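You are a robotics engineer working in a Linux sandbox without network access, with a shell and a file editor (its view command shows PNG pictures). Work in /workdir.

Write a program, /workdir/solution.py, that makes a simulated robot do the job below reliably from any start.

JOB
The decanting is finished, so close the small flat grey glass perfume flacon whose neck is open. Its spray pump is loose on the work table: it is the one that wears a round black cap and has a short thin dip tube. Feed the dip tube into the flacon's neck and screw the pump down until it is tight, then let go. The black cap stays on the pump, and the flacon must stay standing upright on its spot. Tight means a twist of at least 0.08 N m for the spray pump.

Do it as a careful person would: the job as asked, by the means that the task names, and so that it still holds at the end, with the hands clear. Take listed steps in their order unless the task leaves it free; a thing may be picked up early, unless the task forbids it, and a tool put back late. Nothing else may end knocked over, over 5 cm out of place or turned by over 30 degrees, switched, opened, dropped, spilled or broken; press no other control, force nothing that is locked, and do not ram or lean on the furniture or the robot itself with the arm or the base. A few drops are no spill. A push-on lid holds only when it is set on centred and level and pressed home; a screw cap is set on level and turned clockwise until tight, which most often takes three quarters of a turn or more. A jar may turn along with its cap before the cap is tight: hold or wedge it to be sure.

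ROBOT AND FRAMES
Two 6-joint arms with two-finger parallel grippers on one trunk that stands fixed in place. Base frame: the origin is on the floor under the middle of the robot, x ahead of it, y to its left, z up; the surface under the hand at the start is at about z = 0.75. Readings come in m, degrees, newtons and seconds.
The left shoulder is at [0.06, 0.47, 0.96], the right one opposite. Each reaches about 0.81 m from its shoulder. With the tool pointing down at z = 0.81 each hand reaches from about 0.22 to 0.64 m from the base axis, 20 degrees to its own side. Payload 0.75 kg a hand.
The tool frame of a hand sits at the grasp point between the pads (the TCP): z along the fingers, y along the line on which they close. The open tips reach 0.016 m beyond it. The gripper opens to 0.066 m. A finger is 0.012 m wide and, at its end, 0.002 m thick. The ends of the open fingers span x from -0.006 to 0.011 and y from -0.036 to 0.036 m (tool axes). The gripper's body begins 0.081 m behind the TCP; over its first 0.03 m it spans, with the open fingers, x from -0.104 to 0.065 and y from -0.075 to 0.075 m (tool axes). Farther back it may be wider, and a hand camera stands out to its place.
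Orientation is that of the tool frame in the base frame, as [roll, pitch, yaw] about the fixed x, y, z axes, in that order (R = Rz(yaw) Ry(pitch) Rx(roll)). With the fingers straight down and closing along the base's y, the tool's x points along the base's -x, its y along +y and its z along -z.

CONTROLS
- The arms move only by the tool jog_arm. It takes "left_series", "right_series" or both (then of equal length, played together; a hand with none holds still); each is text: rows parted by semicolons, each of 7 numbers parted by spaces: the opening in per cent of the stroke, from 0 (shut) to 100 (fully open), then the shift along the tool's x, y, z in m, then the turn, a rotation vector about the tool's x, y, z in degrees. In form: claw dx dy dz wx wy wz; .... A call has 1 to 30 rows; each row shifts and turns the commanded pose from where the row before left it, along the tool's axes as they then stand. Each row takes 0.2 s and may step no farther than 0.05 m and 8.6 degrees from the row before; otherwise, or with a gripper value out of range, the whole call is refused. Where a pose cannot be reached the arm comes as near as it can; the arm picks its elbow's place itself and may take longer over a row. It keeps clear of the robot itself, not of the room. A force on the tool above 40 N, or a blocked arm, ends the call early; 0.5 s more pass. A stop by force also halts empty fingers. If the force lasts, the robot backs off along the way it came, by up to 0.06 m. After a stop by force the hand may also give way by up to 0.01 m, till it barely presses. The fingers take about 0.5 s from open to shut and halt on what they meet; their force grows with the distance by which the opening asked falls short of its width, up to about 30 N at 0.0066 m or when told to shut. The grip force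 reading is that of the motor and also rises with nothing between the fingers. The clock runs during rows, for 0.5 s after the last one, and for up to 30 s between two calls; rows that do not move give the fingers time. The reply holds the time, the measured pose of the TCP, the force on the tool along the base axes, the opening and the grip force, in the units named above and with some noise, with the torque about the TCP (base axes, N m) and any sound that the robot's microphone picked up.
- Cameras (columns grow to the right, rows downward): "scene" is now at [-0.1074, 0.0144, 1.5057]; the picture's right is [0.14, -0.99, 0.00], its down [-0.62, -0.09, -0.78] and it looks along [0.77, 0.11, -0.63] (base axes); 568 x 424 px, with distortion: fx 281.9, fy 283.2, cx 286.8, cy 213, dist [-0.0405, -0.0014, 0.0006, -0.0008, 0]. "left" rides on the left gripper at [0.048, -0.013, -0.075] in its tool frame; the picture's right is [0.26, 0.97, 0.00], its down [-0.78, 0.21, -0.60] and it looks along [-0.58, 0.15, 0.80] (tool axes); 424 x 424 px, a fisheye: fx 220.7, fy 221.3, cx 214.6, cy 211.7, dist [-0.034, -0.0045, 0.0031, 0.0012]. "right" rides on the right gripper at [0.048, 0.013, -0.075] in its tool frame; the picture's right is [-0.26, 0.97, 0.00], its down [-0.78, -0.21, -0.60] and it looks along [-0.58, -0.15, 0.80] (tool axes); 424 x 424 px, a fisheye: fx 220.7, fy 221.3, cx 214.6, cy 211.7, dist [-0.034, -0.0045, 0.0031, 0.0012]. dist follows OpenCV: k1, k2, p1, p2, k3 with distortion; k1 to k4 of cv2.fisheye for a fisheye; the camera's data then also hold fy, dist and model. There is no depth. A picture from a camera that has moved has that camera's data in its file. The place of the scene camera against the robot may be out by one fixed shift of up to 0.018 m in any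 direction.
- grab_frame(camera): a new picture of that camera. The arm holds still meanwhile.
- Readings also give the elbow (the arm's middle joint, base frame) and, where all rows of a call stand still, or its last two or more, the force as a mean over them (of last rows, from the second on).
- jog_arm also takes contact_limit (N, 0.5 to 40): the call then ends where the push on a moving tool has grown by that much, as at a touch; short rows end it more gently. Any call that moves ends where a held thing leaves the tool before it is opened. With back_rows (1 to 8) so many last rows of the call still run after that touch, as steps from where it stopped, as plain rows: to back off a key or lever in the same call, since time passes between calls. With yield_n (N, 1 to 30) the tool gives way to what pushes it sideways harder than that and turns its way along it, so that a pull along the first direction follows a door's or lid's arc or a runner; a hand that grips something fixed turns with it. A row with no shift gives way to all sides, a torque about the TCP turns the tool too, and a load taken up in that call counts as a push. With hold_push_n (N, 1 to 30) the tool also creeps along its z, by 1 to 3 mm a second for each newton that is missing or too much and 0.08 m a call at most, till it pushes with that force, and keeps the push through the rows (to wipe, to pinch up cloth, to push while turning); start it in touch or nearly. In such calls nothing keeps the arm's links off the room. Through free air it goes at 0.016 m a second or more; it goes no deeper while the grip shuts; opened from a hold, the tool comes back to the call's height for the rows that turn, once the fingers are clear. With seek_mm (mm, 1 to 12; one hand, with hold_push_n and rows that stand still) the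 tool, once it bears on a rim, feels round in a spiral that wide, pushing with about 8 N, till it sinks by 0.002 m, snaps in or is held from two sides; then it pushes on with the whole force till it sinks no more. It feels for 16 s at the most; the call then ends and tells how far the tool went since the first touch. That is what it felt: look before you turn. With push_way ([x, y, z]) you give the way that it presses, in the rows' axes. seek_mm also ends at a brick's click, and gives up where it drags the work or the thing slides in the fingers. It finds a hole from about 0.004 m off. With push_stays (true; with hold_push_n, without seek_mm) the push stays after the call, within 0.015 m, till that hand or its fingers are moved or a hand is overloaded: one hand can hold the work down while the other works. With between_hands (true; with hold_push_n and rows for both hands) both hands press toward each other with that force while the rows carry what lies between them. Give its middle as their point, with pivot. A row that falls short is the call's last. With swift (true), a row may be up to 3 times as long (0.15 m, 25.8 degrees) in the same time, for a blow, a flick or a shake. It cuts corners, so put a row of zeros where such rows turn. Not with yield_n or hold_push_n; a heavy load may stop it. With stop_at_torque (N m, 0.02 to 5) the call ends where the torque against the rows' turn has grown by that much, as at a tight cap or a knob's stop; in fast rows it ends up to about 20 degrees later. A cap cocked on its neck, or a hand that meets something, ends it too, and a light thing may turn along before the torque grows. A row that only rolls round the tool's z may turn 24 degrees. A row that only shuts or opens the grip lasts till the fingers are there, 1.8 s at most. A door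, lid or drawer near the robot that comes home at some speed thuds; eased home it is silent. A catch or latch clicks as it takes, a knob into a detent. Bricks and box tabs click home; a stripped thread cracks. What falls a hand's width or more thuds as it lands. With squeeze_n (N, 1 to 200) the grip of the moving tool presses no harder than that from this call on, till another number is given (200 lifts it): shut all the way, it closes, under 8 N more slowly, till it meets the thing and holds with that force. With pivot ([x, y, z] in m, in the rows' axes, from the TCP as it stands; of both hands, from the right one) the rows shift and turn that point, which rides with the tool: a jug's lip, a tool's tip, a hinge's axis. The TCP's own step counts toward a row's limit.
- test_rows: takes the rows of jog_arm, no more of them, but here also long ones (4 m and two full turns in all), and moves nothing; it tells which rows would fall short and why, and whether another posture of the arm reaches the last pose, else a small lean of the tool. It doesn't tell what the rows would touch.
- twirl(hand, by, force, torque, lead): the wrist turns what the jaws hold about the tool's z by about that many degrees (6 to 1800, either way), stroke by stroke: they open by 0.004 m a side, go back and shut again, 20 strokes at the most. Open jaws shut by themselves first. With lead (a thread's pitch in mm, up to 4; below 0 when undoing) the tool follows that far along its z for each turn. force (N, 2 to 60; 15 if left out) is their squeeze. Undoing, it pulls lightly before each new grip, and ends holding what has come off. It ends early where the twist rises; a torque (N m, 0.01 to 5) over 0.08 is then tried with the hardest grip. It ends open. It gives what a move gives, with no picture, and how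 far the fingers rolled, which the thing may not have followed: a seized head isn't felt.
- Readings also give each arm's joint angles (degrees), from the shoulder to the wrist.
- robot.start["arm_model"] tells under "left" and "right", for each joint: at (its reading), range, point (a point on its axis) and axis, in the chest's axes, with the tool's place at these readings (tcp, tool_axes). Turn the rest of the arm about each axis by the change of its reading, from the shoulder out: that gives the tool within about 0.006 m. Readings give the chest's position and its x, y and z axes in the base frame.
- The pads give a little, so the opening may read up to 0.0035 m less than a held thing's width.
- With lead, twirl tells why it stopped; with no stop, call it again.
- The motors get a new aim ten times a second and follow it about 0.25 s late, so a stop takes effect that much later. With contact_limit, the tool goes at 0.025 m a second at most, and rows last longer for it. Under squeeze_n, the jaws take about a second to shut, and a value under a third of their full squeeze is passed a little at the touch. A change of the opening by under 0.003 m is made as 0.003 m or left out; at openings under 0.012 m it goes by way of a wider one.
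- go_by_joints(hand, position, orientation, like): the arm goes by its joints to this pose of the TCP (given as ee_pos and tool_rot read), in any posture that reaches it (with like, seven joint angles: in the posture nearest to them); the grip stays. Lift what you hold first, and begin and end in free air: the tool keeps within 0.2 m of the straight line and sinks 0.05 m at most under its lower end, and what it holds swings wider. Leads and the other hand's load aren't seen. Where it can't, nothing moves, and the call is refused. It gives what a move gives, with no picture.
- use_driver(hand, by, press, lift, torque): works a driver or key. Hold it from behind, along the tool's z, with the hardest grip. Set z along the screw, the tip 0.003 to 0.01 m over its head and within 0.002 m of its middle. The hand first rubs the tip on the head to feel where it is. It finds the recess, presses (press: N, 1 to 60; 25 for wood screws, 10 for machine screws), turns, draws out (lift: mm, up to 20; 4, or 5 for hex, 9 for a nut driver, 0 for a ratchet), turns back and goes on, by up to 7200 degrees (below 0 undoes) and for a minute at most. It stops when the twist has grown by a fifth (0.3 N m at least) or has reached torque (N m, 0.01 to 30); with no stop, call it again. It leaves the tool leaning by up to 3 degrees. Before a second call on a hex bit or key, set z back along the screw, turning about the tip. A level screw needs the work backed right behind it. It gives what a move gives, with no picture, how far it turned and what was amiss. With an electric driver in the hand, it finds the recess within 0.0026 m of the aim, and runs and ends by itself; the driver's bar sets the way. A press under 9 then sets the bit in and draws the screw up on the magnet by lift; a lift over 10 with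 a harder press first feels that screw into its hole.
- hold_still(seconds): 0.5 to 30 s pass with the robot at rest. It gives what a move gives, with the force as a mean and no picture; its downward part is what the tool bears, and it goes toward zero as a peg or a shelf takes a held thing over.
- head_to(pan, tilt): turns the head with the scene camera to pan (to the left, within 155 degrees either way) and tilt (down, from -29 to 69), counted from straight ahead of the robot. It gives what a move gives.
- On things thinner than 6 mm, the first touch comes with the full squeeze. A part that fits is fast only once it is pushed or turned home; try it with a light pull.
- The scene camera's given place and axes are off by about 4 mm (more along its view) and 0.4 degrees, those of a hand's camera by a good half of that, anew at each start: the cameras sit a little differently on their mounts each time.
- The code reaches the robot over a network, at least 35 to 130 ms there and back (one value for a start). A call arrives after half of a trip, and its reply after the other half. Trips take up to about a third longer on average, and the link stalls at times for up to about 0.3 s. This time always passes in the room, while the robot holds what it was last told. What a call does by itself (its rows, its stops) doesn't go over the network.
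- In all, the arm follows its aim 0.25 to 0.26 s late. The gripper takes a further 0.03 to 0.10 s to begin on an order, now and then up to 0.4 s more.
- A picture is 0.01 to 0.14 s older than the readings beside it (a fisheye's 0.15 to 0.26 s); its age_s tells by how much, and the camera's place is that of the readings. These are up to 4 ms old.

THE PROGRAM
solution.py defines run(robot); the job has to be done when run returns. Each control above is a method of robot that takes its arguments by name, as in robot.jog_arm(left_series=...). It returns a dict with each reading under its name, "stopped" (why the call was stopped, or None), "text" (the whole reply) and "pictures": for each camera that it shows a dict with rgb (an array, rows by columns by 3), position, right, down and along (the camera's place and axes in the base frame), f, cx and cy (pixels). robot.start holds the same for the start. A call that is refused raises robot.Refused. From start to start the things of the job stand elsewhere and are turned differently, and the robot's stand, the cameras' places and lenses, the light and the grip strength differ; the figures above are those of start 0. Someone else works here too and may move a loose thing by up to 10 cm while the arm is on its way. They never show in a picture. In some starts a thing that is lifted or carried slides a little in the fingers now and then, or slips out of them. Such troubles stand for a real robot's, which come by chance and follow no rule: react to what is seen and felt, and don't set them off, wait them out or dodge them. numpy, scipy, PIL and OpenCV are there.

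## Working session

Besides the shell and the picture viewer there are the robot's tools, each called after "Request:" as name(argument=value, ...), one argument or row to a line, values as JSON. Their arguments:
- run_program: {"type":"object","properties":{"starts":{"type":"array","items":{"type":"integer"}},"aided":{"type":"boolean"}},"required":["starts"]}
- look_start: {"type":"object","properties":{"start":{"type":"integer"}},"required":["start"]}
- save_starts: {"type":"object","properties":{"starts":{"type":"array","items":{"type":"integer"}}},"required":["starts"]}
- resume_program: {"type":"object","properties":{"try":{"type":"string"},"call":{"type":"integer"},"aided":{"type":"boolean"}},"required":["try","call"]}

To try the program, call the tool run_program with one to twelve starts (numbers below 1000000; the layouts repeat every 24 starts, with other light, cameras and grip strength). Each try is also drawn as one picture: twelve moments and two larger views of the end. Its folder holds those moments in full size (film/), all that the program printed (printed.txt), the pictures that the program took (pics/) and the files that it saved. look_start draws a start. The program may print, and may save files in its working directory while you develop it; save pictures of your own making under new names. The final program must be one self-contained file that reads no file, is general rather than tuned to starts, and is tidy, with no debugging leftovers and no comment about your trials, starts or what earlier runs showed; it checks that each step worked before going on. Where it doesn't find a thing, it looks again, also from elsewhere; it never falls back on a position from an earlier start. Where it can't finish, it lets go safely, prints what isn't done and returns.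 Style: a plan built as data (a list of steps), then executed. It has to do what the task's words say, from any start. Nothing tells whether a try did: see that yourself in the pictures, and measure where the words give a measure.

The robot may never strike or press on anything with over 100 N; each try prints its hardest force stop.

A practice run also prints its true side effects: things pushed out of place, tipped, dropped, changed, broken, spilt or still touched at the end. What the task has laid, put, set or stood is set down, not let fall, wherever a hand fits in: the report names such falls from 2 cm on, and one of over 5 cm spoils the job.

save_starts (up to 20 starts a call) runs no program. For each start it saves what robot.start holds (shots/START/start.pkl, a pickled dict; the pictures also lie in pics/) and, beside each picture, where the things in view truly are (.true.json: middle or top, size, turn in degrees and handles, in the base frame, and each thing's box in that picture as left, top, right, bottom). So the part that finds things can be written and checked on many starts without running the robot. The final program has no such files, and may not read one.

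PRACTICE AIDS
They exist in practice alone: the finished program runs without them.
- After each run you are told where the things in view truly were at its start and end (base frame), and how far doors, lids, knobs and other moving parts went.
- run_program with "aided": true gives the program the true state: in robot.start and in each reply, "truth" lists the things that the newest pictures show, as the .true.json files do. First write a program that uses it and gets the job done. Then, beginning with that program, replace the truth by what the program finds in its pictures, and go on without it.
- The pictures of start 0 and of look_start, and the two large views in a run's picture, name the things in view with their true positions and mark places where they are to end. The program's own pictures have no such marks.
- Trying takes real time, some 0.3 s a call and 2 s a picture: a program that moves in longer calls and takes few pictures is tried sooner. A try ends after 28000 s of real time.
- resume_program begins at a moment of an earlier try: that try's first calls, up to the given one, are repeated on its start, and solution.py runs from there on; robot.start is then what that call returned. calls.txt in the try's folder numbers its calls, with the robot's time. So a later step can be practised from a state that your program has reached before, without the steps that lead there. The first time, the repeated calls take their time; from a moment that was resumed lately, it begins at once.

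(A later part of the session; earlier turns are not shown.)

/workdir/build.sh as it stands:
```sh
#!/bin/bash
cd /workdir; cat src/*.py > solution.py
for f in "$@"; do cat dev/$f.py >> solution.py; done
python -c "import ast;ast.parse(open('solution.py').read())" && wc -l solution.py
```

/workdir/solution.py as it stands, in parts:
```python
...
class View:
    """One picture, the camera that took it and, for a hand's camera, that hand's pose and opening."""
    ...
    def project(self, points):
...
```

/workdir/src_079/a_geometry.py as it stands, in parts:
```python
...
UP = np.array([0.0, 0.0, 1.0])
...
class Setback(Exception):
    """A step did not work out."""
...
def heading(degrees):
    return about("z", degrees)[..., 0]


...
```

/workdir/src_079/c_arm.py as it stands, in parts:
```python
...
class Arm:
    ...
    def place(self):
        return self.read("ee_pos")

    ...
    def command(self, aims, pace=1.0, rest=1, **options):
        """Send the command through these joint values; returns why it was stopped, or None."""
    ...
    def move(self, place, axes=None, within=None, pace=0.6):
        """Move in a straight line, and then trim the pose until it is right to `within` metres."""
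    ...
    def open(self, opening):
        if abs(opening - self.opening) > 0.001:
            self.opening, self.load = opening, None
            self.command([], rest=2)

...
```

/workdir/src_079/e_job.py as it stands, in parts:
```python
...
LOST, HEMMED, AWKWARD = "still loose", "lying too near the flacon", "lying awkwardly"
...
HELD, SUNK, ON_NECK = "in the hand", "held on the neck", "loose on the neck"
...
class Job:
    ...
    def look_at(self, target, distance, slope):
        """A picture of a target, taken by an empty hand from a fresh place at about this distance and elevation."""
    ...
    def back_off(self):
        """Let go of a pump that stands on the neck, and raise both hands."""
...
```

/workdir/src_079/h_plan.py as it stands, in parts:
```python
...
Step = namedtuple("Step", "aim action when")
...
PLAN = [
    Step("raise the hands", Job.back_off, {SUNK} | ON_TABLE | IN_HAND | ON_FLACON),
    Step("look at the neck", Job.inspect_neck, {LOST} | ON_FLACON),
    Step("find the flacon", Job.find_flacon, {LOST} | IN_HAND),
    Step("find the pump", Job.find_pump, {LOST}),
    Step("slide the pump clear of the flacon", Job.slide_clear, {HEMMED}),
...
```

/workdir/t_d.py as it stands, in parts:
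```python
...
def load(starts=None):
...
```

View /workdir/m.png

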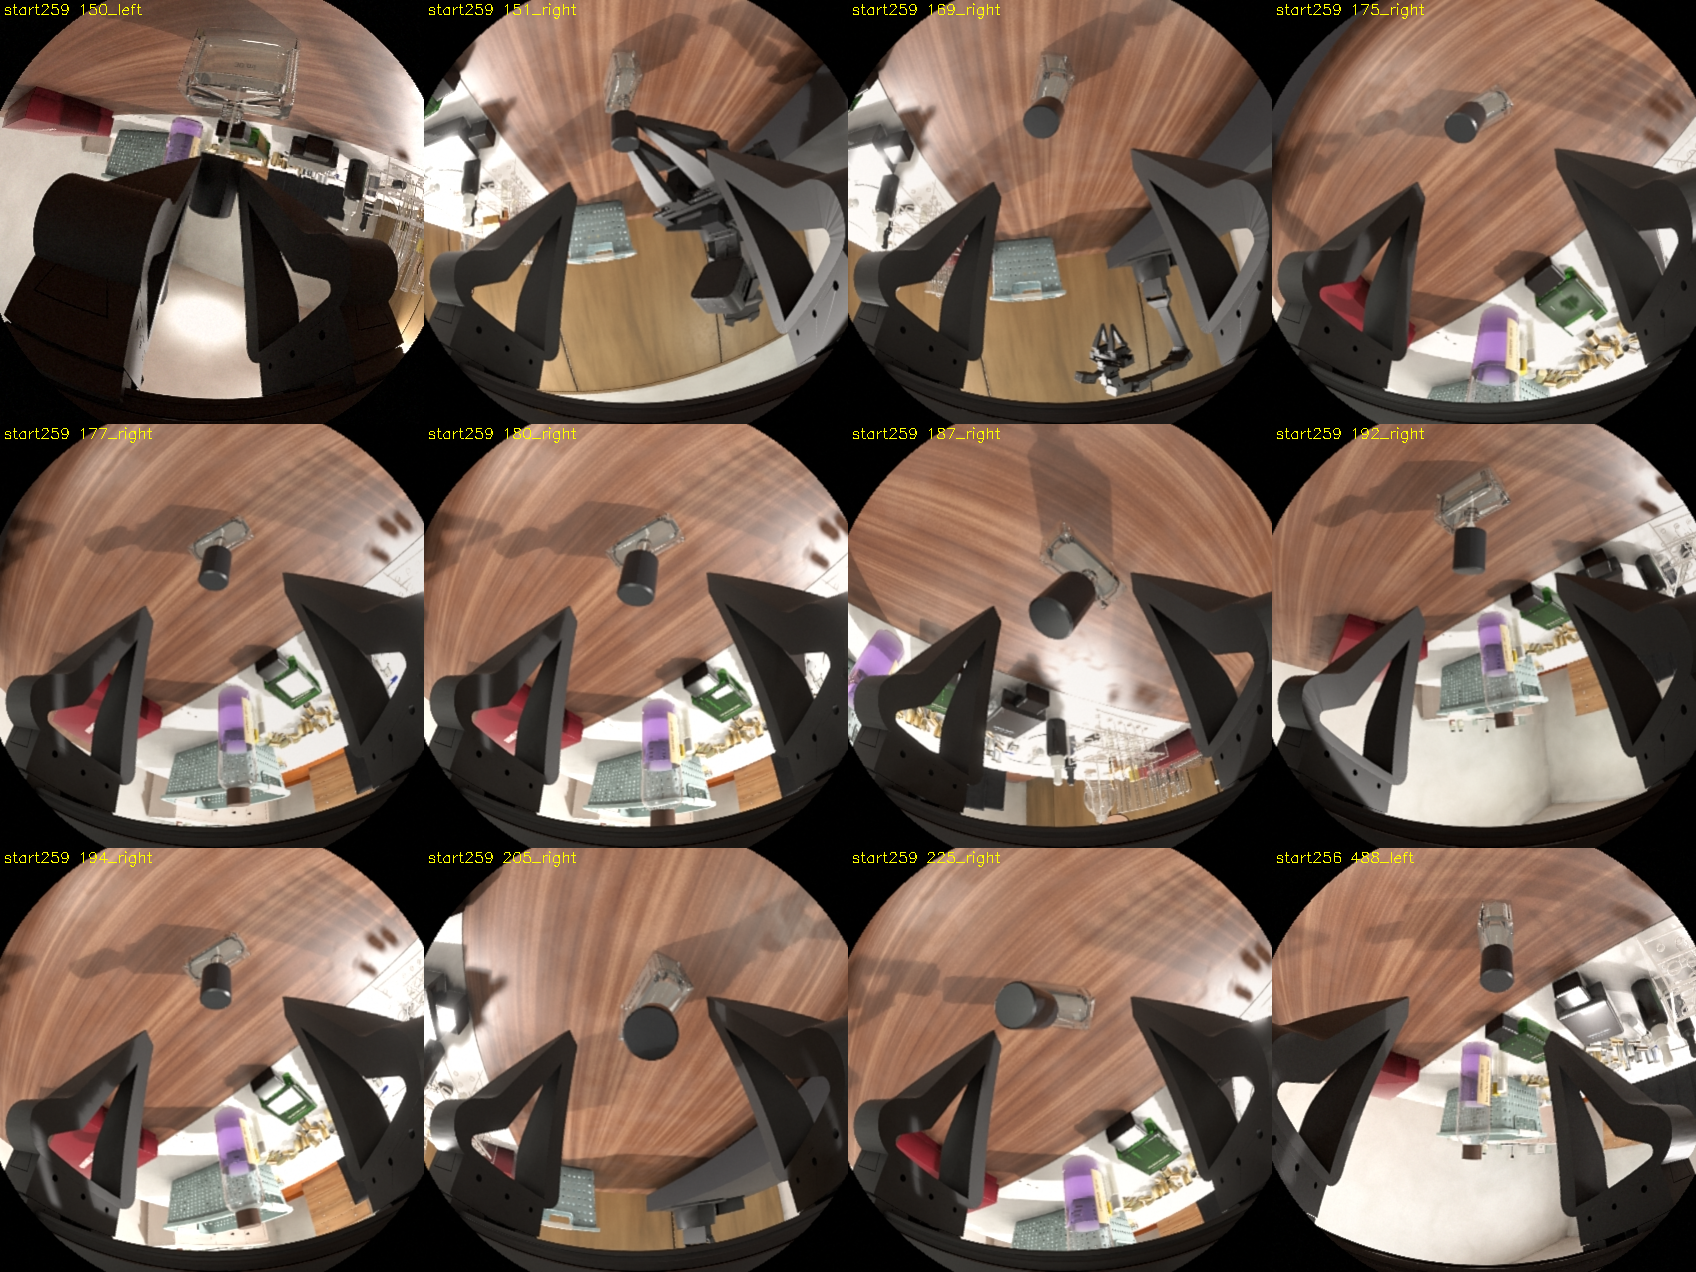

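```bash
cd /workdir; cat > dev/drop.py <<'EOF'

# ======== forced release with the tube in the neck
DROP = {'n': 1, 'exit': True}
def _drop(job):
    if not DROP['n']: return
    DROP['n'] -= 1; arm = job.arm
    r = np.random.default_rng(int(1e5 * abs(arm.place.sum())) % 1000)
    arm.move(arm.place + 0.0022 * heading(r.uniform(0, 360)) - r.uniform(0, 0.008) * UP, within=0.001)
    arm.opening = 0.04; arm.load = None; arm.command([], rest=4); job.state = LOST
    print('DROPPED')
    if DROP['exit']:
        job.back_off()
        for k in range(6): job.look_at(job.mouth, (0.16, 0.14)[k % 2], (55, 40)[k % 2]); LOG.append(dict(op='look', n=STATE['n'], flacon=tuple(job.table.flacon)))
        raise SystemExit('looked')
    raise Setback('forced release')
_k = [s.aim for s in PLAN].index('feed the tube into the neck')
PLAN.insert(_k + 1, Step('drop', _drop, {HELD}))
EOF
./build.sh aid drop
```

```text
2008 solution.py
```

Request:
run_program(
  starts=[1,2,5,8,10,13,14,21],
  aided=true,
)

```text
start 1: the program ran to its end; ended at 221 s after 138 calls; force stops 0; side effects: none; picture: runs/080_start1/film.png
truly, at the start (base frame, m): small perfume flacon middle [0.37, -0.11, 0.776], turned -68.0 degrees; toner cap middle [0.601, -0.264, 0.918], turned 178.0 degrees; round flacon cap middle [0.474, 0.02, 0.76], turned -114.0 degrees; test tube middle [0.596, 0.067, 0.832], turned 90.0 degrees; test tube middle [0.598, 0.092, 0.832], turned 90.0 degrees; toner bottle middle [0.601, -0.264, 0.835], turned 178.0 degrees; test tube middle [0.6, 0.117, 0.832], turned 90.0 degrees; test tube middle [0.602, 0.142, 0.832], turned 90.0 degrees; test tube middle [0.603, 0.167, 0.832], turned 90.0 degrees; flacon cap middle [0.579, -0.179, 0.764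], turned 93.0 degrees; sample cap middle [0.633, -0.239, 0.815], turned 90.0 degrees; flacon cap middle [0.583, -0.071, 0.764], turned 84.0 degrees; sample cap middle [0.642, -0.261, 0.814], turned 90.0 degrees; test tube rack middle [0.613, 0.104, 0.786], turned 86.0 degrees; white-capped sample tube middle [0.633, -0.239, 0.781], turned 90.0 degrees; dropper cap middle [0.647, 0.0, 0.806], turned 125.0 degrees
truly, at the end (base frame, m): small perfume flacon middle [0.37, -0.11, 0.776], turned -68.0 degrees; round flacon cap middle [0.37, -0.11, 0.811], turned -135.0 degrees; flacon cap middle [0.583, -0.071, 0.764], turned 84.0 degrees; flacon cap middle [0.579, -0.179, 0.764], turned 93.0 degrees; toner bottle middle [0.601, -0.264, 0.835], turned 178.0 degrees; toner cap middle [0.601, -0.264, 0.918], turned 178.0 degrees; test tube middle [0.596, 0.067, 0.832], turned 90.0 degrees; green perfume flacon middle [0.631, -0.176, 0.764], turned 93.0 degrees; black perfume flacon middle [0.636, -0.077, 0.764], turned 84.0 degrees; sample cap middle [0.633, -0.239, 0.815], turned 90.0 degrees; dropper cap middle [0.647, 0.0, 0.806], turned 125.0 degrees; white-capped sample tube middle [0.633, -0.239, 0.781], turned 90.0 degrees; test tube middle [0.598, 0.092, 0.832], turned 90.0 degrees; dropper bottle middle [0.647, 0.0, 0.785], turned 125.0 degrees; lettered box lid middle [0.472, -0.504, 0.778], turned 91.0 degrees; test tube middle [0.6, 0.117, 0.832], turned 90.0 degrees
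SystemExit: looked

start 2: the program ran to its end; ended at 229 s after 137 calls; force stops 0; side effects: none; picture: runs/080_start2/film.png
truly, at the start (base frame, m): small perfume flacon middle [0.291, -0.074, 0.776], turned -40.0 degrees; round flacon cap middle [0.474, 0.02, 0.76], turned -114.0 degrees; test tube middle [0.598, 0.092, 0.832], turned 90.0 degrees; test tube middle [0.596, 0.067, 0.832], turned 90.0 degrees; test tube middle [0.6, 0.117, 0.832], turned 90.0 degrees; test tube middle [0.602, 0.142, 0.832], turned 90.0 degrees; test tube middle [0.603, 0.167, 0.832], turned 90.0 degrees; square sample cap middle [0.631, 0.14, 0.842], turned 86.0 degrees; square sample cap middle [0.632, 0.165, 0.838], turned 98.0 degrees; test tube rack middle [0.613, 0.104, 0.786], turned 86.0 degrees; dropper cap middle [0.646, -0.001, 0.806], turned 125.0 degrees; flacon cap middle [0.583, -0.071, 0.764], turned 84.0 degrees; dropper cap middle [0.666, 0.034, 0.804], turned 120.0 degrees; dropper bottle middle [0.646, -0.001, 0.785], turned 125.0 degrees; toner cap middle [0.601, -0.264, 0.918], turned 178.0 degrees; dropper bottle middle [0.666, 0.034, 0.783], turned 120.0 degrees
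truly, at the end (base frame, m): small perfume flacon middle [0.291, -0.074, 0.776], turned -40.0 degrees; round flacon cap middle [0.286, -0.075, 0.814], turned 60.0 degrees; large storage basket middle [0.476, 0.482, 0.83], turned 89.0 degrees; flacon cap middle [0.583, -0.071, 0.764], turned 84.0 degrees; flacon cap middle [0.579, -0.179, 0.764], turned 93.0 degrees; test tube middle [0.596, 0.067, 0.832], turned 90.0 degrees; test tube middle [0.598, 0.092, 0.832], turned 90.0 degrees; test tube middle [0.6, 0.117, 0.832], turned 90.0 degrees; dropper cap middle [0.646, -0.001, 0.806], turned 125.0 degrees; test tube rack middle [0.613, 0.104, 0.786], turned 86.0 degrees; test tube middle [0.602, 0.142, 0.832], turned 90.0 degrees; black perfume flacon middle [0.636, -0.077, 0.764], turned 84.0 degrees; dropper bottle middle [0.646, -0.001, 0.785], turned 125.0 degrees; toner bottle middle [0.601, -0.264, 0.835], turned 178.0 degrees; toner cap middle [0.601, -0.264, 0.918], turned 178.0 degrees; green perfume flacon middle [0.631, -0.176, 0.764], turned 93.0 degrees
SystemExit: looked

start 5: the program ran to its end; ended at 250 s after 174 calls; force stops 0; side effects: none; picture: runs/080_start5/film.png
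truly, at the start (base frame, m): small perfume flacon middle [0.419, -0.123, 0.776], turned -173.0 degrees; round flacon cap middle [0.524, -0.03, 0.76], turned -114.0 degrees; toner cap middle [0.651, -0.314, 0.918], turned 178.0 degrees; test tube middle [0.648, 0.042, 0.832], turned 90.0 degrees; test tube middle [0.65, 0.067, 0.832], turned 90.0 degrees; test tube middle [0.646, 0.017, 0.832], turned 90.0 degrees; test tube middle [0.652, 0.092, 0.832], turned 90.0 degrees; test tube middle [0.653, 0.117, 0.832], turned 90.0 degrees; test tube rack middle [0.663, 0.054, 0.786], turned 86.0 degrees; toner bottle middle [0.651, -0.314, 0.835], turned 178.0 degrees; flacon cap middle [0.629, -0.229, 0.764], turned 93.0 degrees; dropper cap middle [0.697, -0.05, 0.806], turned 125.0 degrees; sample cap middle [0.683, -0.289, 0.815], turned 90.0 degrees; flacon cap middle [0.633, -0.121, 0.764], turned 84.0 degrees; dropper cap middle [0.716, -0.015, 0.804], turned 120.0 degrees; white wiping cloth middle [0.525, 0.37, 0.754], its own corners [[0.588, 0.314, 0.754], [0.57, 0.442, 0.754], [0.461, 0.427, 0.754], [0.479, 0.298, 0.755]], 100% lying open
truly, at the end (base frame, m): small perfume flacon middle [0.419, -0.123, 0.776], turned -173.0 degrees; round flacon cap middle [0.419, -0.123, 0.811], turned -174.0 degrees; flacon cap middle [0.633, -0.121, 0.764], turned 84.0 degrees; test tube middle [0.646, 0.017, 0.832], turned 90.0 degrees; test tube middle [0.648, 0.042, 0.832], turned 90.0 degrees; flacon cap middle [0.629, -0.229, 0.764], turned 93.0 degrees; test tube middle [0.65, 0.067, 0.832], turned 90.0 degrees; dropper cap middle [0.697, -0.05, 0.806], turned 125.0 degrees; test tube middle [0.652, 0.092, 0.832], turned 90.0 degrees; test tube rack middle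 [0.663, 0.054, 0.786], turned 86.0 degrees; dropper bottle middle [0.697, -0.05, 0.785], turned 125.0 degrees; black perfume flacon middle [0.686, -0.127, 0.764], turned 84.0 degrees; test tube middle [0.653, 0.117, 0.832], turned 90.0 degrees; dropper cap middle [0.716, -0.015, 0.804], turned 120.0 degrees; dropper bottle middle [0.716, -0.015, 0.783], turned 120.0 degrees; green perfume flacon middle [0.681, -0.226, 0.764], turned 93.0 degrees
SystemExit: looked

start 8: the program ran to its end; ended at 241 s after 152 calls; force stops 0; side effects: none; picture: runs/080_start8/film.png
truly, at the start (base frame, m): small perfume flacon middle [0.387, -0.036, 0.776], turned -102.0 degrees; toner cap middle [0.601, -0.264, 0.918], turned 178.0 degrees; toner bottle middle [0.601, -0.264, 0.835], turned 178.0 degrees; flacon cap middle [0.579, -0.179, 0.764], turned 93.0 degrees; sample cap middle [0.633, -0.239, 0.815], turned 90.0 degrees; round flacon cap middle [0.474, 0.02, 0.76], turned -114.0 degrees; flacon cap middle [0.583, -0.071, 0.764], turned 84.0 degrees; wide sample cap middle [0.658, -0.26, 0.813], turned 90.0 degrees; white-capped sample tube middle [0.633, -0.239, 0.781], turned 90.0 degrees; green perfume flacon middle [0.631, -0.176, 0.764], turned 93.0 degrees; test tube middle [0.602, 0.142, 0.832], turned 90.0 degrees; test tube middle [0.6, 0.117, 0.832], turned 90.0 degrees; test tube middle [0.603, 0.167, 0.832], turned 90.0 degrees; test tube middle [0.598, 0.092, 0.832], turned 90.0 degrees; test tube middle [0.596, 0.067, 0.832], turned 90.0 degrees; dropper cap middle [0.647, 0.0, 0.806], turned 125.0 degrees
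truly, at the end (base frame, m): small perfume flacon middle [0.388, -0.037, 0.776], turned -102.0 degrees; round flacon cap middle [0.383, -0.036, 0.815], turned -134.0 degrees; flacon cap middle [0.583, -0.071, 0.764], turned 84.0 degrees; test tube middle [0.596, 0.067, 0.832], turned 90.0 degrees; test tube middle [0.598, 0.092, 0.832], turned 90.0 degrees; flacon cap middle [0.579, -0.179, 0.764], turned 93.0 degrees; test tube middle [0.6, 0.117, 0.832], turned 90.0 degrees; dropper cap middle [0.647, 0.0, 0.806], turned 125.0 degrees; dropper bottle middle [0.647, 0.0, 0.785], turned 125.0 degrees; test tube rack middle [0.613, 0.104, 0.786], turned 86.0 degrees; black perfume flacon middle [0.636, -0.077, 0.764], turned 84.0 degrees; test tube middle [0.602, 0.142, 0.832], turned 90.0 degrees; gold-capped sample vial middle [0.627, 0.09, 0.787], turned 90.0 degrees; dropper cap middle [0.666, 0.035, 0.804], turned 120.0 degrees; test tube middle [0.603, 0.167, 0.832], turned 90.0 degrees; dropper bottle middle [0.666, 0.035, 0.783], turned 120.0 degrees
SystemExit: looked

start 10: the program ran to its end; ended at 230 s after 157 calls; force stops 0; side effects: none; picture: runs/080_start10/film.png
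truly, at the start (base frame, m): small perfume flacon middle [0.441, -0.063, 0.776], turned -121.0 degrees; toner cap middle [0.601, -0.264, 0.918], turned 178.0 degrees; round flacon cap middle [0.474, 0.02, 0.76], turned -114.0 degrees; flacon cap middle [0.579, -0.179, 0.764], turned 93.0 degrees; toner bottle middle [0.601, -0.264, 0.835], turned 178.0 degrees; flacon cap middle [0.583, -0.071, 0.764], turned 84.0 degrees; sample cap middle [0.633, -0.239, 0.815], turned 90.0 degrees; test tube middle [0.596, 0.067, 0.832], turned 90.0 degrees; sample cap middle [0.642, -0.261, 0.814], turned 90.0 degrees; white-capped sample tube middle [0.633, -0.239, 0.781], turned 90.0 degrees; dropper cap middle [0.646, -0.001, 0.806], turned 125.0 degrees; green perfume flacon middle [0.631, -0.176, 0.764], turned 93.0 degrees; test tube middle [0.598, 0.092, 0.832], turned 90.0 degrees; black perfume flacon middle [0.636, -0.077, 0.764], turned 84.0 degrees; test tube middle [0.6, 0.117, 0.832], turned 90.0 degrees; test tube middle [0.602, 0.142, 0.832], turned 90.0 degrees
truly, at the end (base frame, m): small perfume flacon middle [0.44, -0.064, 0.776], turned -121.0 degrees; round flacon cap middle [0.438, -0.067, 0.824], turned -115.0 degrees; flacon cap middle [0.583, -0.071, 0.764], turned 84.0 degrees; flacon cap middle [0.579, -0.179, 0.764], turned 93.0 degrees; test tube middle [0.596, 0.067, 0.832], turned 90.0 degrees; dropper cap middle [0.646, -0.001, 0.806], turned 125.0 degrees; black perfume flacon middle [0.636, -0.077, 0.764], turned 84.0 degrees; test tube middle [0.598, 0.092, 0.832], turned 90.0 degrees; dropper bottle middle [0.646, -0.001, 0.785], turned 125.0 degrees; green perfume flacon middle [0.631, -0.176, 0.764], turned 93.0 degrees; toner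 bottle middle [0.601, -0.264, 0.835], turned 178.0 degrees; test tube middle [0.6, 0.117, 0.832], turned 90.0 degrees; wide sample cap middle [0.627, 0.09, 0.82], turned 90.0 degrees; dropper cap middle [0.666, 0.034, 0.804], turned 120.0 degrees; gold-capped sample vial middle [0.627, 0.09, 0.787], turned 90.0 degrees; test tube rack middle [0.613, 0.104, 0.786], turned 86.0 degrees
SystemExit: looked

start 13: the program ran to its end; ended at 229 s after 149 calls; force stops 0; side effects: none; picture: runs/080_start13/film.png
truly, at the start (base frame, m): small perfume flacon middle [0.46, -0.119, 0.776], turned 79.0 degrees; toner cap middle [0.601, -0.264, 0.918], turned 178.0 degrees; test tube middle [0.602, 0.142, 0.832], turned 90.0 degrees; test tube middle [0.6, 0.117, 0.832], turned 90.0 degrees; test tube middle [0.603, 0.167, 0.832], turned 90.0 degrees; test tube middle [0.598, 0.092, 0.832], turned 90.0 degrees; spray pump middle [0.451, 0.03, 0.76], turned -114.0 degrees; test tube middle [0.596, 0.067, 0.832], turned 90.0 degrees; round flacon cap middle [0.474, 0.02, 0.76], turned -114.0 degrees; toner bottle middle [0.601, -0.264, 0.835], turned 178.0 degrees; flacon cap middle [0.579, -0.179, 0.764], turned 93.0 degrees; test tube rack middle [0.613, 0.104, 0.786], turned 86.0 degrees; sample cap middle [0.633, -0.239, 0.815], turned 90.0 degrees; flacon cap middle [0.583, -0.071, 0.764], turned 84.0 degrees; white-capped sample tube middle [0.633, -0.239, 0.781], turned 90.0 degrees; green perfume flacon middle [0.631, -0.176, 0.764], turned 93.0 degrees
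truly, at the end (base frame, m): small perfume flacon middle [0.46, -0.12, 0.776], turned 79.0 degrees; round flacon cap middle [0.456, -0.117, 0.814], turned -123.0 degrees; flacon cap middle [0.583, -0.071, 0.764], turned 84.0 degrees; flacon cap middle [0.579, -0.179, 0.764], turned 93.0 degrees; test tube middle [0.596, 0.067, 0.832], turned 90.0 degrees; black perfume flacon middle [0.636, -0.077, 0.764], turned 84.0 degrees; test tube middle [0.598, 0.092, 0.832], turned 90.0 degrees; green perfume flacon middle [0.631, -0.176, 0.764], turned 93.0 degrees; test tube middle [0.6, 0.117, 0.832], turned 90.0 degrees; toner cap middle [0.601, -0.264, 0.918], turned 178.0 degrees; toner bottle middle [0.601, -0.264, 0.835], turned 178.0 degrees; test tube rack middle [0.613, 0.104, 0.786], turned 86.0 degrees; sample cap middle [0.633, -0.239, 0.815], turned 90.0 degrees; test tube middle [0.602, 0.142, 0.832], turned 90.0 degrees; white-capped sample tube middle [0.633, -0.239, 0.781], turned 90.0 degrees; test tube middle [0.603, 0.167, 0.832], turned 90.0 degrees
truly, parts that move: silver button slides from 0 (shut) to 3 (open) mm: -0 at the start, -0 to -0 on the way, -0 at the end
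SystemExit: looked

start 14: the program ran to its end; ended at 223 s after 147 calls; force stops 0; side effects: none; picture: runs/080_start14/film.png
truly, at the start (base frame, m): small perfume flacon middle [0.43, -0.06, 0.776], turned -81.0 degrees; round flacon cap middle [0.524, -0.03, 0.76], turned -114.0 degrees; test tube middle [0.653, 0.117, 0.832], turned 90.0 degrees; test tube middle [0.652, 0.092, 0.832], turned 90.0 degrees; test tube middle [0.65, 0.067, 0.832], turned 90.0 degrees; test tube middle [0.648, 0.042, 0.832], turned 90.0 degrees; test tube middle [0.646, 0.017, 0.832], turned 90.0 degrees; large storage basket middle [0.526, 0.432, 0.83], turned 89.0 degrees; test tube rack middle [0.663, 0.054, 0.786], turned 86.0 degrees
truly, at the end (base frame, m): small perfume flacon middle [0.429, -0.059, 0.776], turned -81.0 degrees; round flacon cap middle [0.434, -0.058, 0.815], turned -166.0 degrees; flacon cap middle [0.633, -0.121, 0.764], turned 84.0 degrees; test tube middle [0.646, 0.017, 0.832], turned 90.0 degrees; test tube middle [0.648, 0.042, 0.832], turned 90.0 degrees; test tube middle [0.65, 0.067, 0.832], turned 90.0 degrees; dropper cap middle [0.696, -0.051, 0.806], turned 125.0 degrees; flacon cap middle [0.629, -0.229, 0.764], turned 93.0 degrees; test tube rack middle [0.663, 0.054, 0.786], turned 86.0 degrees; test tube middle [0.652, 0.092, 0.832], turned 90.0 degrees; dropper bottle middle [0.696, -0.051, 0.785], turned 125.0 degrees; black perfume flacon middle [0.686, -0.127, 0.764], turned 84.0 degrees; test tube middle [0.653, 0.117, 0.832], turned 90.0 degrees; dropper cap middle [0.716, -0.016, 0.804], turned 120.0 degrees; square sample cap middle [0.681, 0.09, 0.842], turned 86.0 degrees; yellow-capped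 sample vial middle [0.681, 0.09, 0.798], turned 86.0 degrees
SystemExit: looked

start 21: the program ran to its end; ended at 237 s after 152 calls; force stops 0; side effects: none; picture: runs/080_start21/film.png
truly, at the start (base frame, m): small perfume flacon middle [0.333, -0.023, 0.776], turned -29.0 degrees; round flacon cap middle [0.474, 0.02, 0.76], turned -114.0 degrees; test tube middle [0.6, 0.117, 0.832], turned 90.0 degrees; test tube middle [0.598, 0.092, 0.832], turned 90.0 degrees; test tube middle [0.602, 0.142, 0.832], turned 90.0 degrees; test tube middle [0.596, 0.067, 0.832], turned 90.0 degrees; toner cap middle [0.601, -0.264, 0.918], turned 178.0 degrees; test tube middle [0.603, 0.167, 0.832], turned 90.0 degrees; test tube rack middle [0.613, 0.104, 0.786], turned 86.0 degrees; toner bottle middle [0.601, -0.264, 0.835], turned 178.0 degrees; flacon cap middle [0.579, -0.179, 0.764], turned 93.0 degrees; dropper cap middle [0.646, -0.001, 0.806], turned 125.0 degrees; flacon cap middle [0.583, -0.071, 0.764], turned 84.0 degrees; sample cap middle [0.633, -0.239, 0.815], turned 90.0 degrees; dropper cap middle [0.666, 0.034, 0.804], turned 120.0 degrees; white wiping cloth middle [0.475, 0.42, 0.754], its own corners [[0.538, 0.363, 0.754], [0.521, 0.492, 0.754], [0.412, 0.477, 0.754], [0.43, 0.348, 0.755]], 100% lying open
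truly, at the end (base frame, m): small perfume flacon middle [0.333, -0.023, 0.776], turned -29.0 degrees; round flacon cap middle [0.328, -0.025, 0.814], turned 6.0 degrees; test tube middle [0.596, 0.067, 0.832], turned 90.0 degrees; flacon cap middle [0.579, -0.179, 0.764], turned 93.0 degrees; test tube middle [0.598, 0.092, 0.832], turned 90.0 degrees; large storage basket middle [0.476, 0.482, 0.83], turned 89.0 degrees; test tube middle [0.6, 0.117, 0.832], turned 90.0 degrees; dropper cap middle [0.646, -0.001, 0.806], turned 125.0 degrees; test tube rack middle [0.613, 0.104, 0.786], turned 86.0 degrees; test tube middle [0.602, 0.142, 0.832], turned 90.0 degrees; black perfume flacon middle [0.636, -0.077, 0.764], turned 84.0 degrees; dropper bottle middle [0.646, -0.001, 0.785], turned 125.0 degrees; white wiping cloth middle [0.475, 0.42, 0.754], its own corners [[0.538, 0.363, 0.754], [0.521, 0.492, 0.754], [0.412, 0.477, 0.754], [0.43, 0.348, 0.755]], 100% lying open; test tube middle [0.603, 0.167, 0.832], turned 90.0 degrees; dropper cap middle [0.666, 0.034, 0.804], turned 120.0 degrees; green perfume flacon middle [0.631, -0.176, 0.764], turned 93.0 degrees
SystemExit: looked
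```

```bash
cd /workdir; cat > t_p0.py <<'EOF'
import pickle,glob,numpy as np,cv2
np.set_printoptions(precision=1,suppress=True,linewidth=200)
rows=[]
for s in (1,2,5,8,10,13,14,21):
    LOG,PICS=pickle.load(open(f'runs/080_start{s}/log.pkl','rb'))
    ns=[l['n'] for l in LOG if l['op']=='look']; row=[]
    for n in ns:
        p=PICS[n]; T=p['truth']; b=p['boxes'].get('C') or p['boxes'].get('F'); cx,cy=(b[0]+b[2])//2,(b[1]+b[3])//2
        im=np.pad(p['rgb'],((80,80),(80,80),(0,0)))[int(cy)+80-75:int(cy)+80+45,int(cx)+80-60:int(cx)+80+60]; row.append(cv2.resize(im,(200,200),interpolation=cv2.INTER_CUBIC)[...,::-1])
    d=(T['C'][0]-T['F'][0]-[0,0,0.026])*1e3; print(s,d,np.linalg.norm(d).round(1),'tilt',T['C'][2],[PICS[n]['cam'][0] for n in ns])
    rows.append(np.vstack(row))
cv2.imwrite('m.png',np.hstack(rows))
EOF
python t_p0.py
```

```text
Traceback (most recent call last):
  File "/workdir/t_p0.py", line 8, in <module>
    p=PICS[n]; T=p['truth']; b=p['boxes'].get('C') or p['boxes'].get('F'); cx,cy=(b[0]+b[2])//2,(b[1]+b[3])//2
                                                                                  ~^^^
TypeError: 'NoneType' object is not subscriptable
```

View /workdir/m.png

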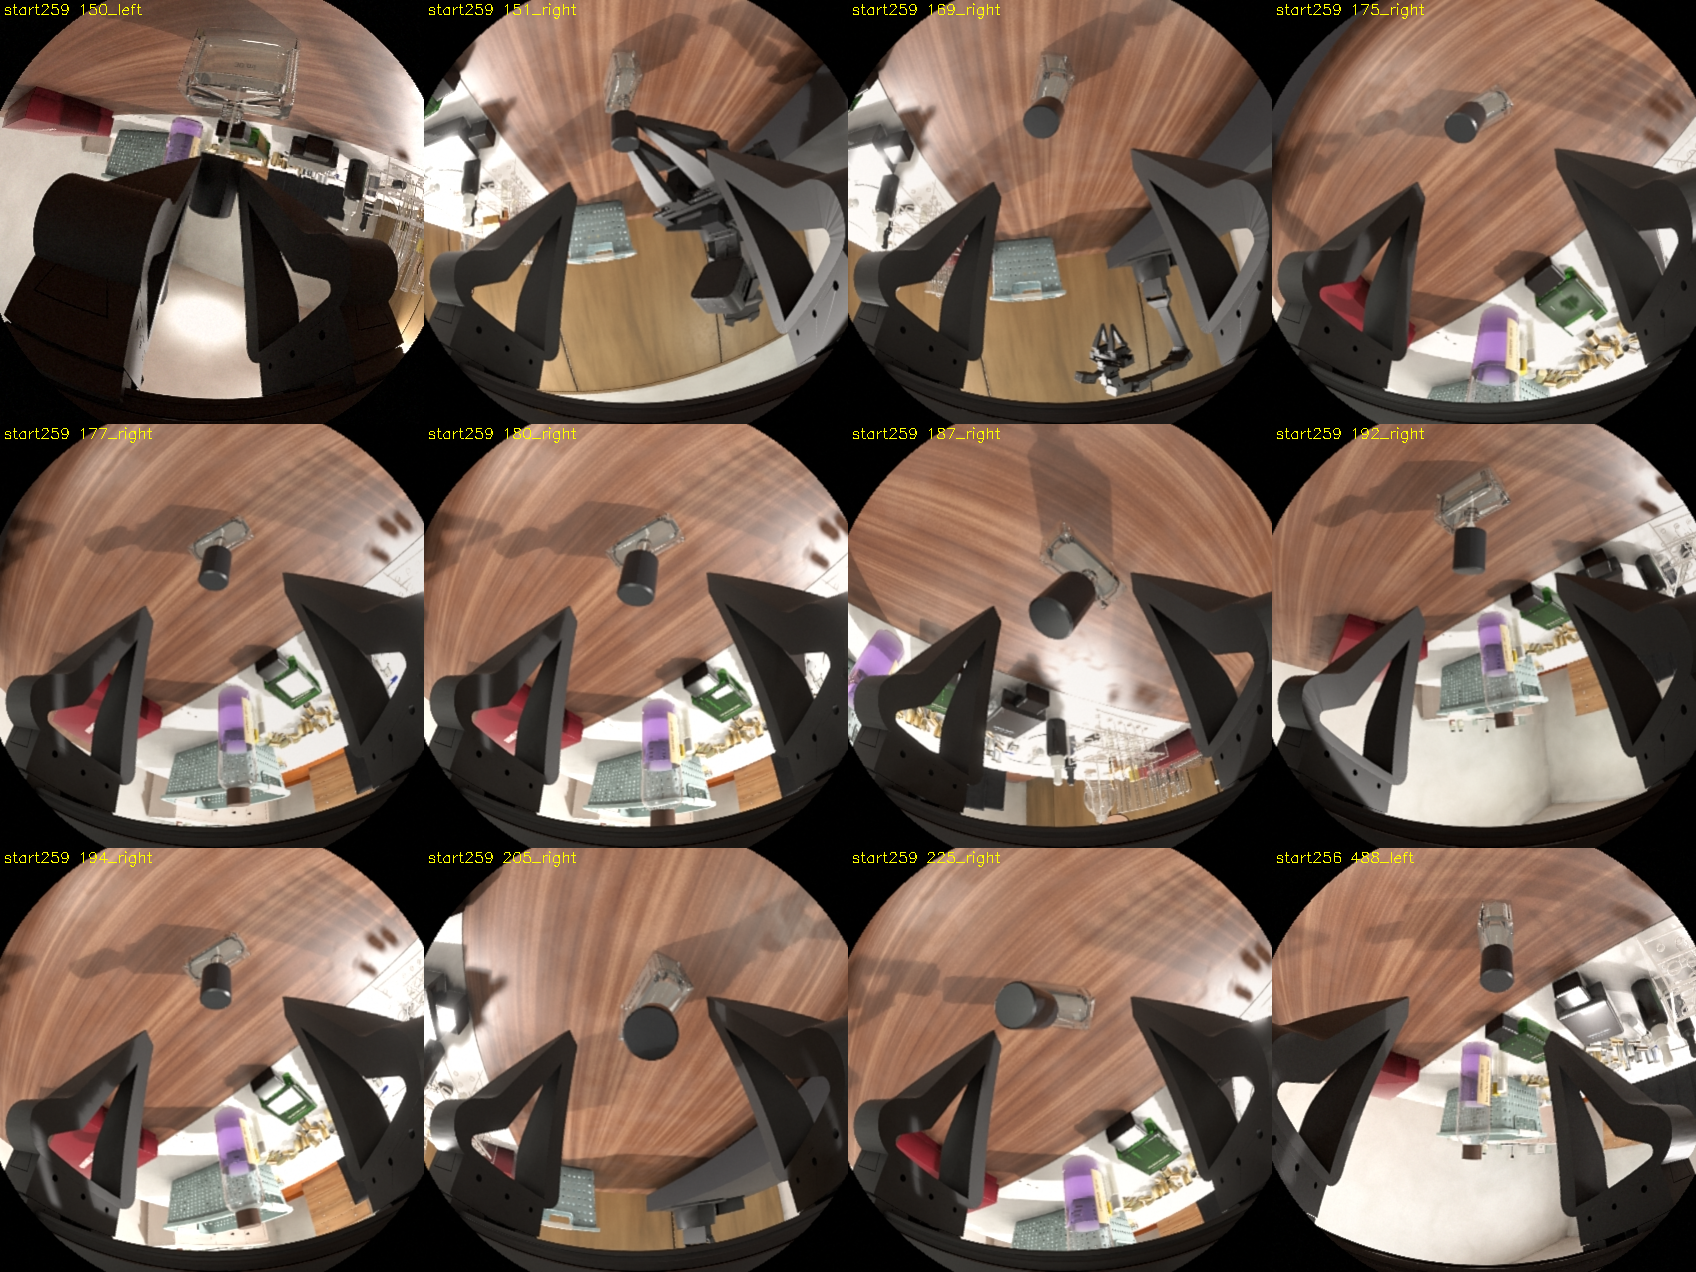

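```bash
cd /workdir; ./build.sh; cat > t_p0.py <<'EOF'
import pickle,glob,numpy as np,cv2
from solution import *
np.set_printoptions(precision=1,suppress=True,linewidth=200)
rows=[]
for s in (1,2,5,8,10,13,14,21):
    LOG,PICS=pickle.load(open(f'runs/080_start{s}/log.pkl','rb'))
    ns=[l['n'] for l in LOG if l['op']=='look']; row=[]
    for n in ns:
        p=PICS[n]; T=p['truth']; cx,cy=View(p).project(T['F'][0]+[0,0,0.026])
        im=np.pad(p['rgb'],((80,80),(80,80),(0,0)))[int(cy)+80-70:int(cy)+80+60,int(cx)+80-65:int(cx)+80+65]; row.append(cv2.resize(im,(170,170),interpolation=cv2.INTER_CUBIC)[...,::-1])
    d=(T['C'][0]-T['F'][0]-[0,0,0.026])*1e3; print(s,d,np.linalg.norm(d).round(1),'tilt',T['C'][2],[PICS[n]['cam'][0] for n in ns])
    rows.append(np.vstack(row))
cv2.imwrite('m2.png',np.hstack(rows))
EOF
python t_p0.py
```

```text
1842 solution.py
1 [0. 0. 9.] 9.0 tilt 0 ['l', 'l', 'r', 'r', 'r', 'l']
2 [-5. -1. 12.] 13.0 tilt 17 ['r', 'r', 'l', 'l', 'r', 'r']
5 [0. 0. 9.] 9.0 tilt 0 ['r', 'r', 'r', 'r', 'r', 'l']
8 [-5.  1. 13.] 14.0 tilt 14 ['l', 'r', 'l', 'l', 'r', 'l']
10 [-2. -3. 22.] 22.3 tilt 2 ['r', 'l', 'r', 'l', 'r', 'r']
13 [-4.  3. 12.] 13.0 tilt 15 ['r', 'r', 'r', 'l', 'r', 'l']
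14 [ 5.  1. 13.] 14.0 tilt 14 ['r', 'l', 'l', 'r', 'r', 'r']
21 [-5. -2. 12.] 13.2 tilt 17 ['r', 'l', 'r', 'r', 'l', 'r']
```

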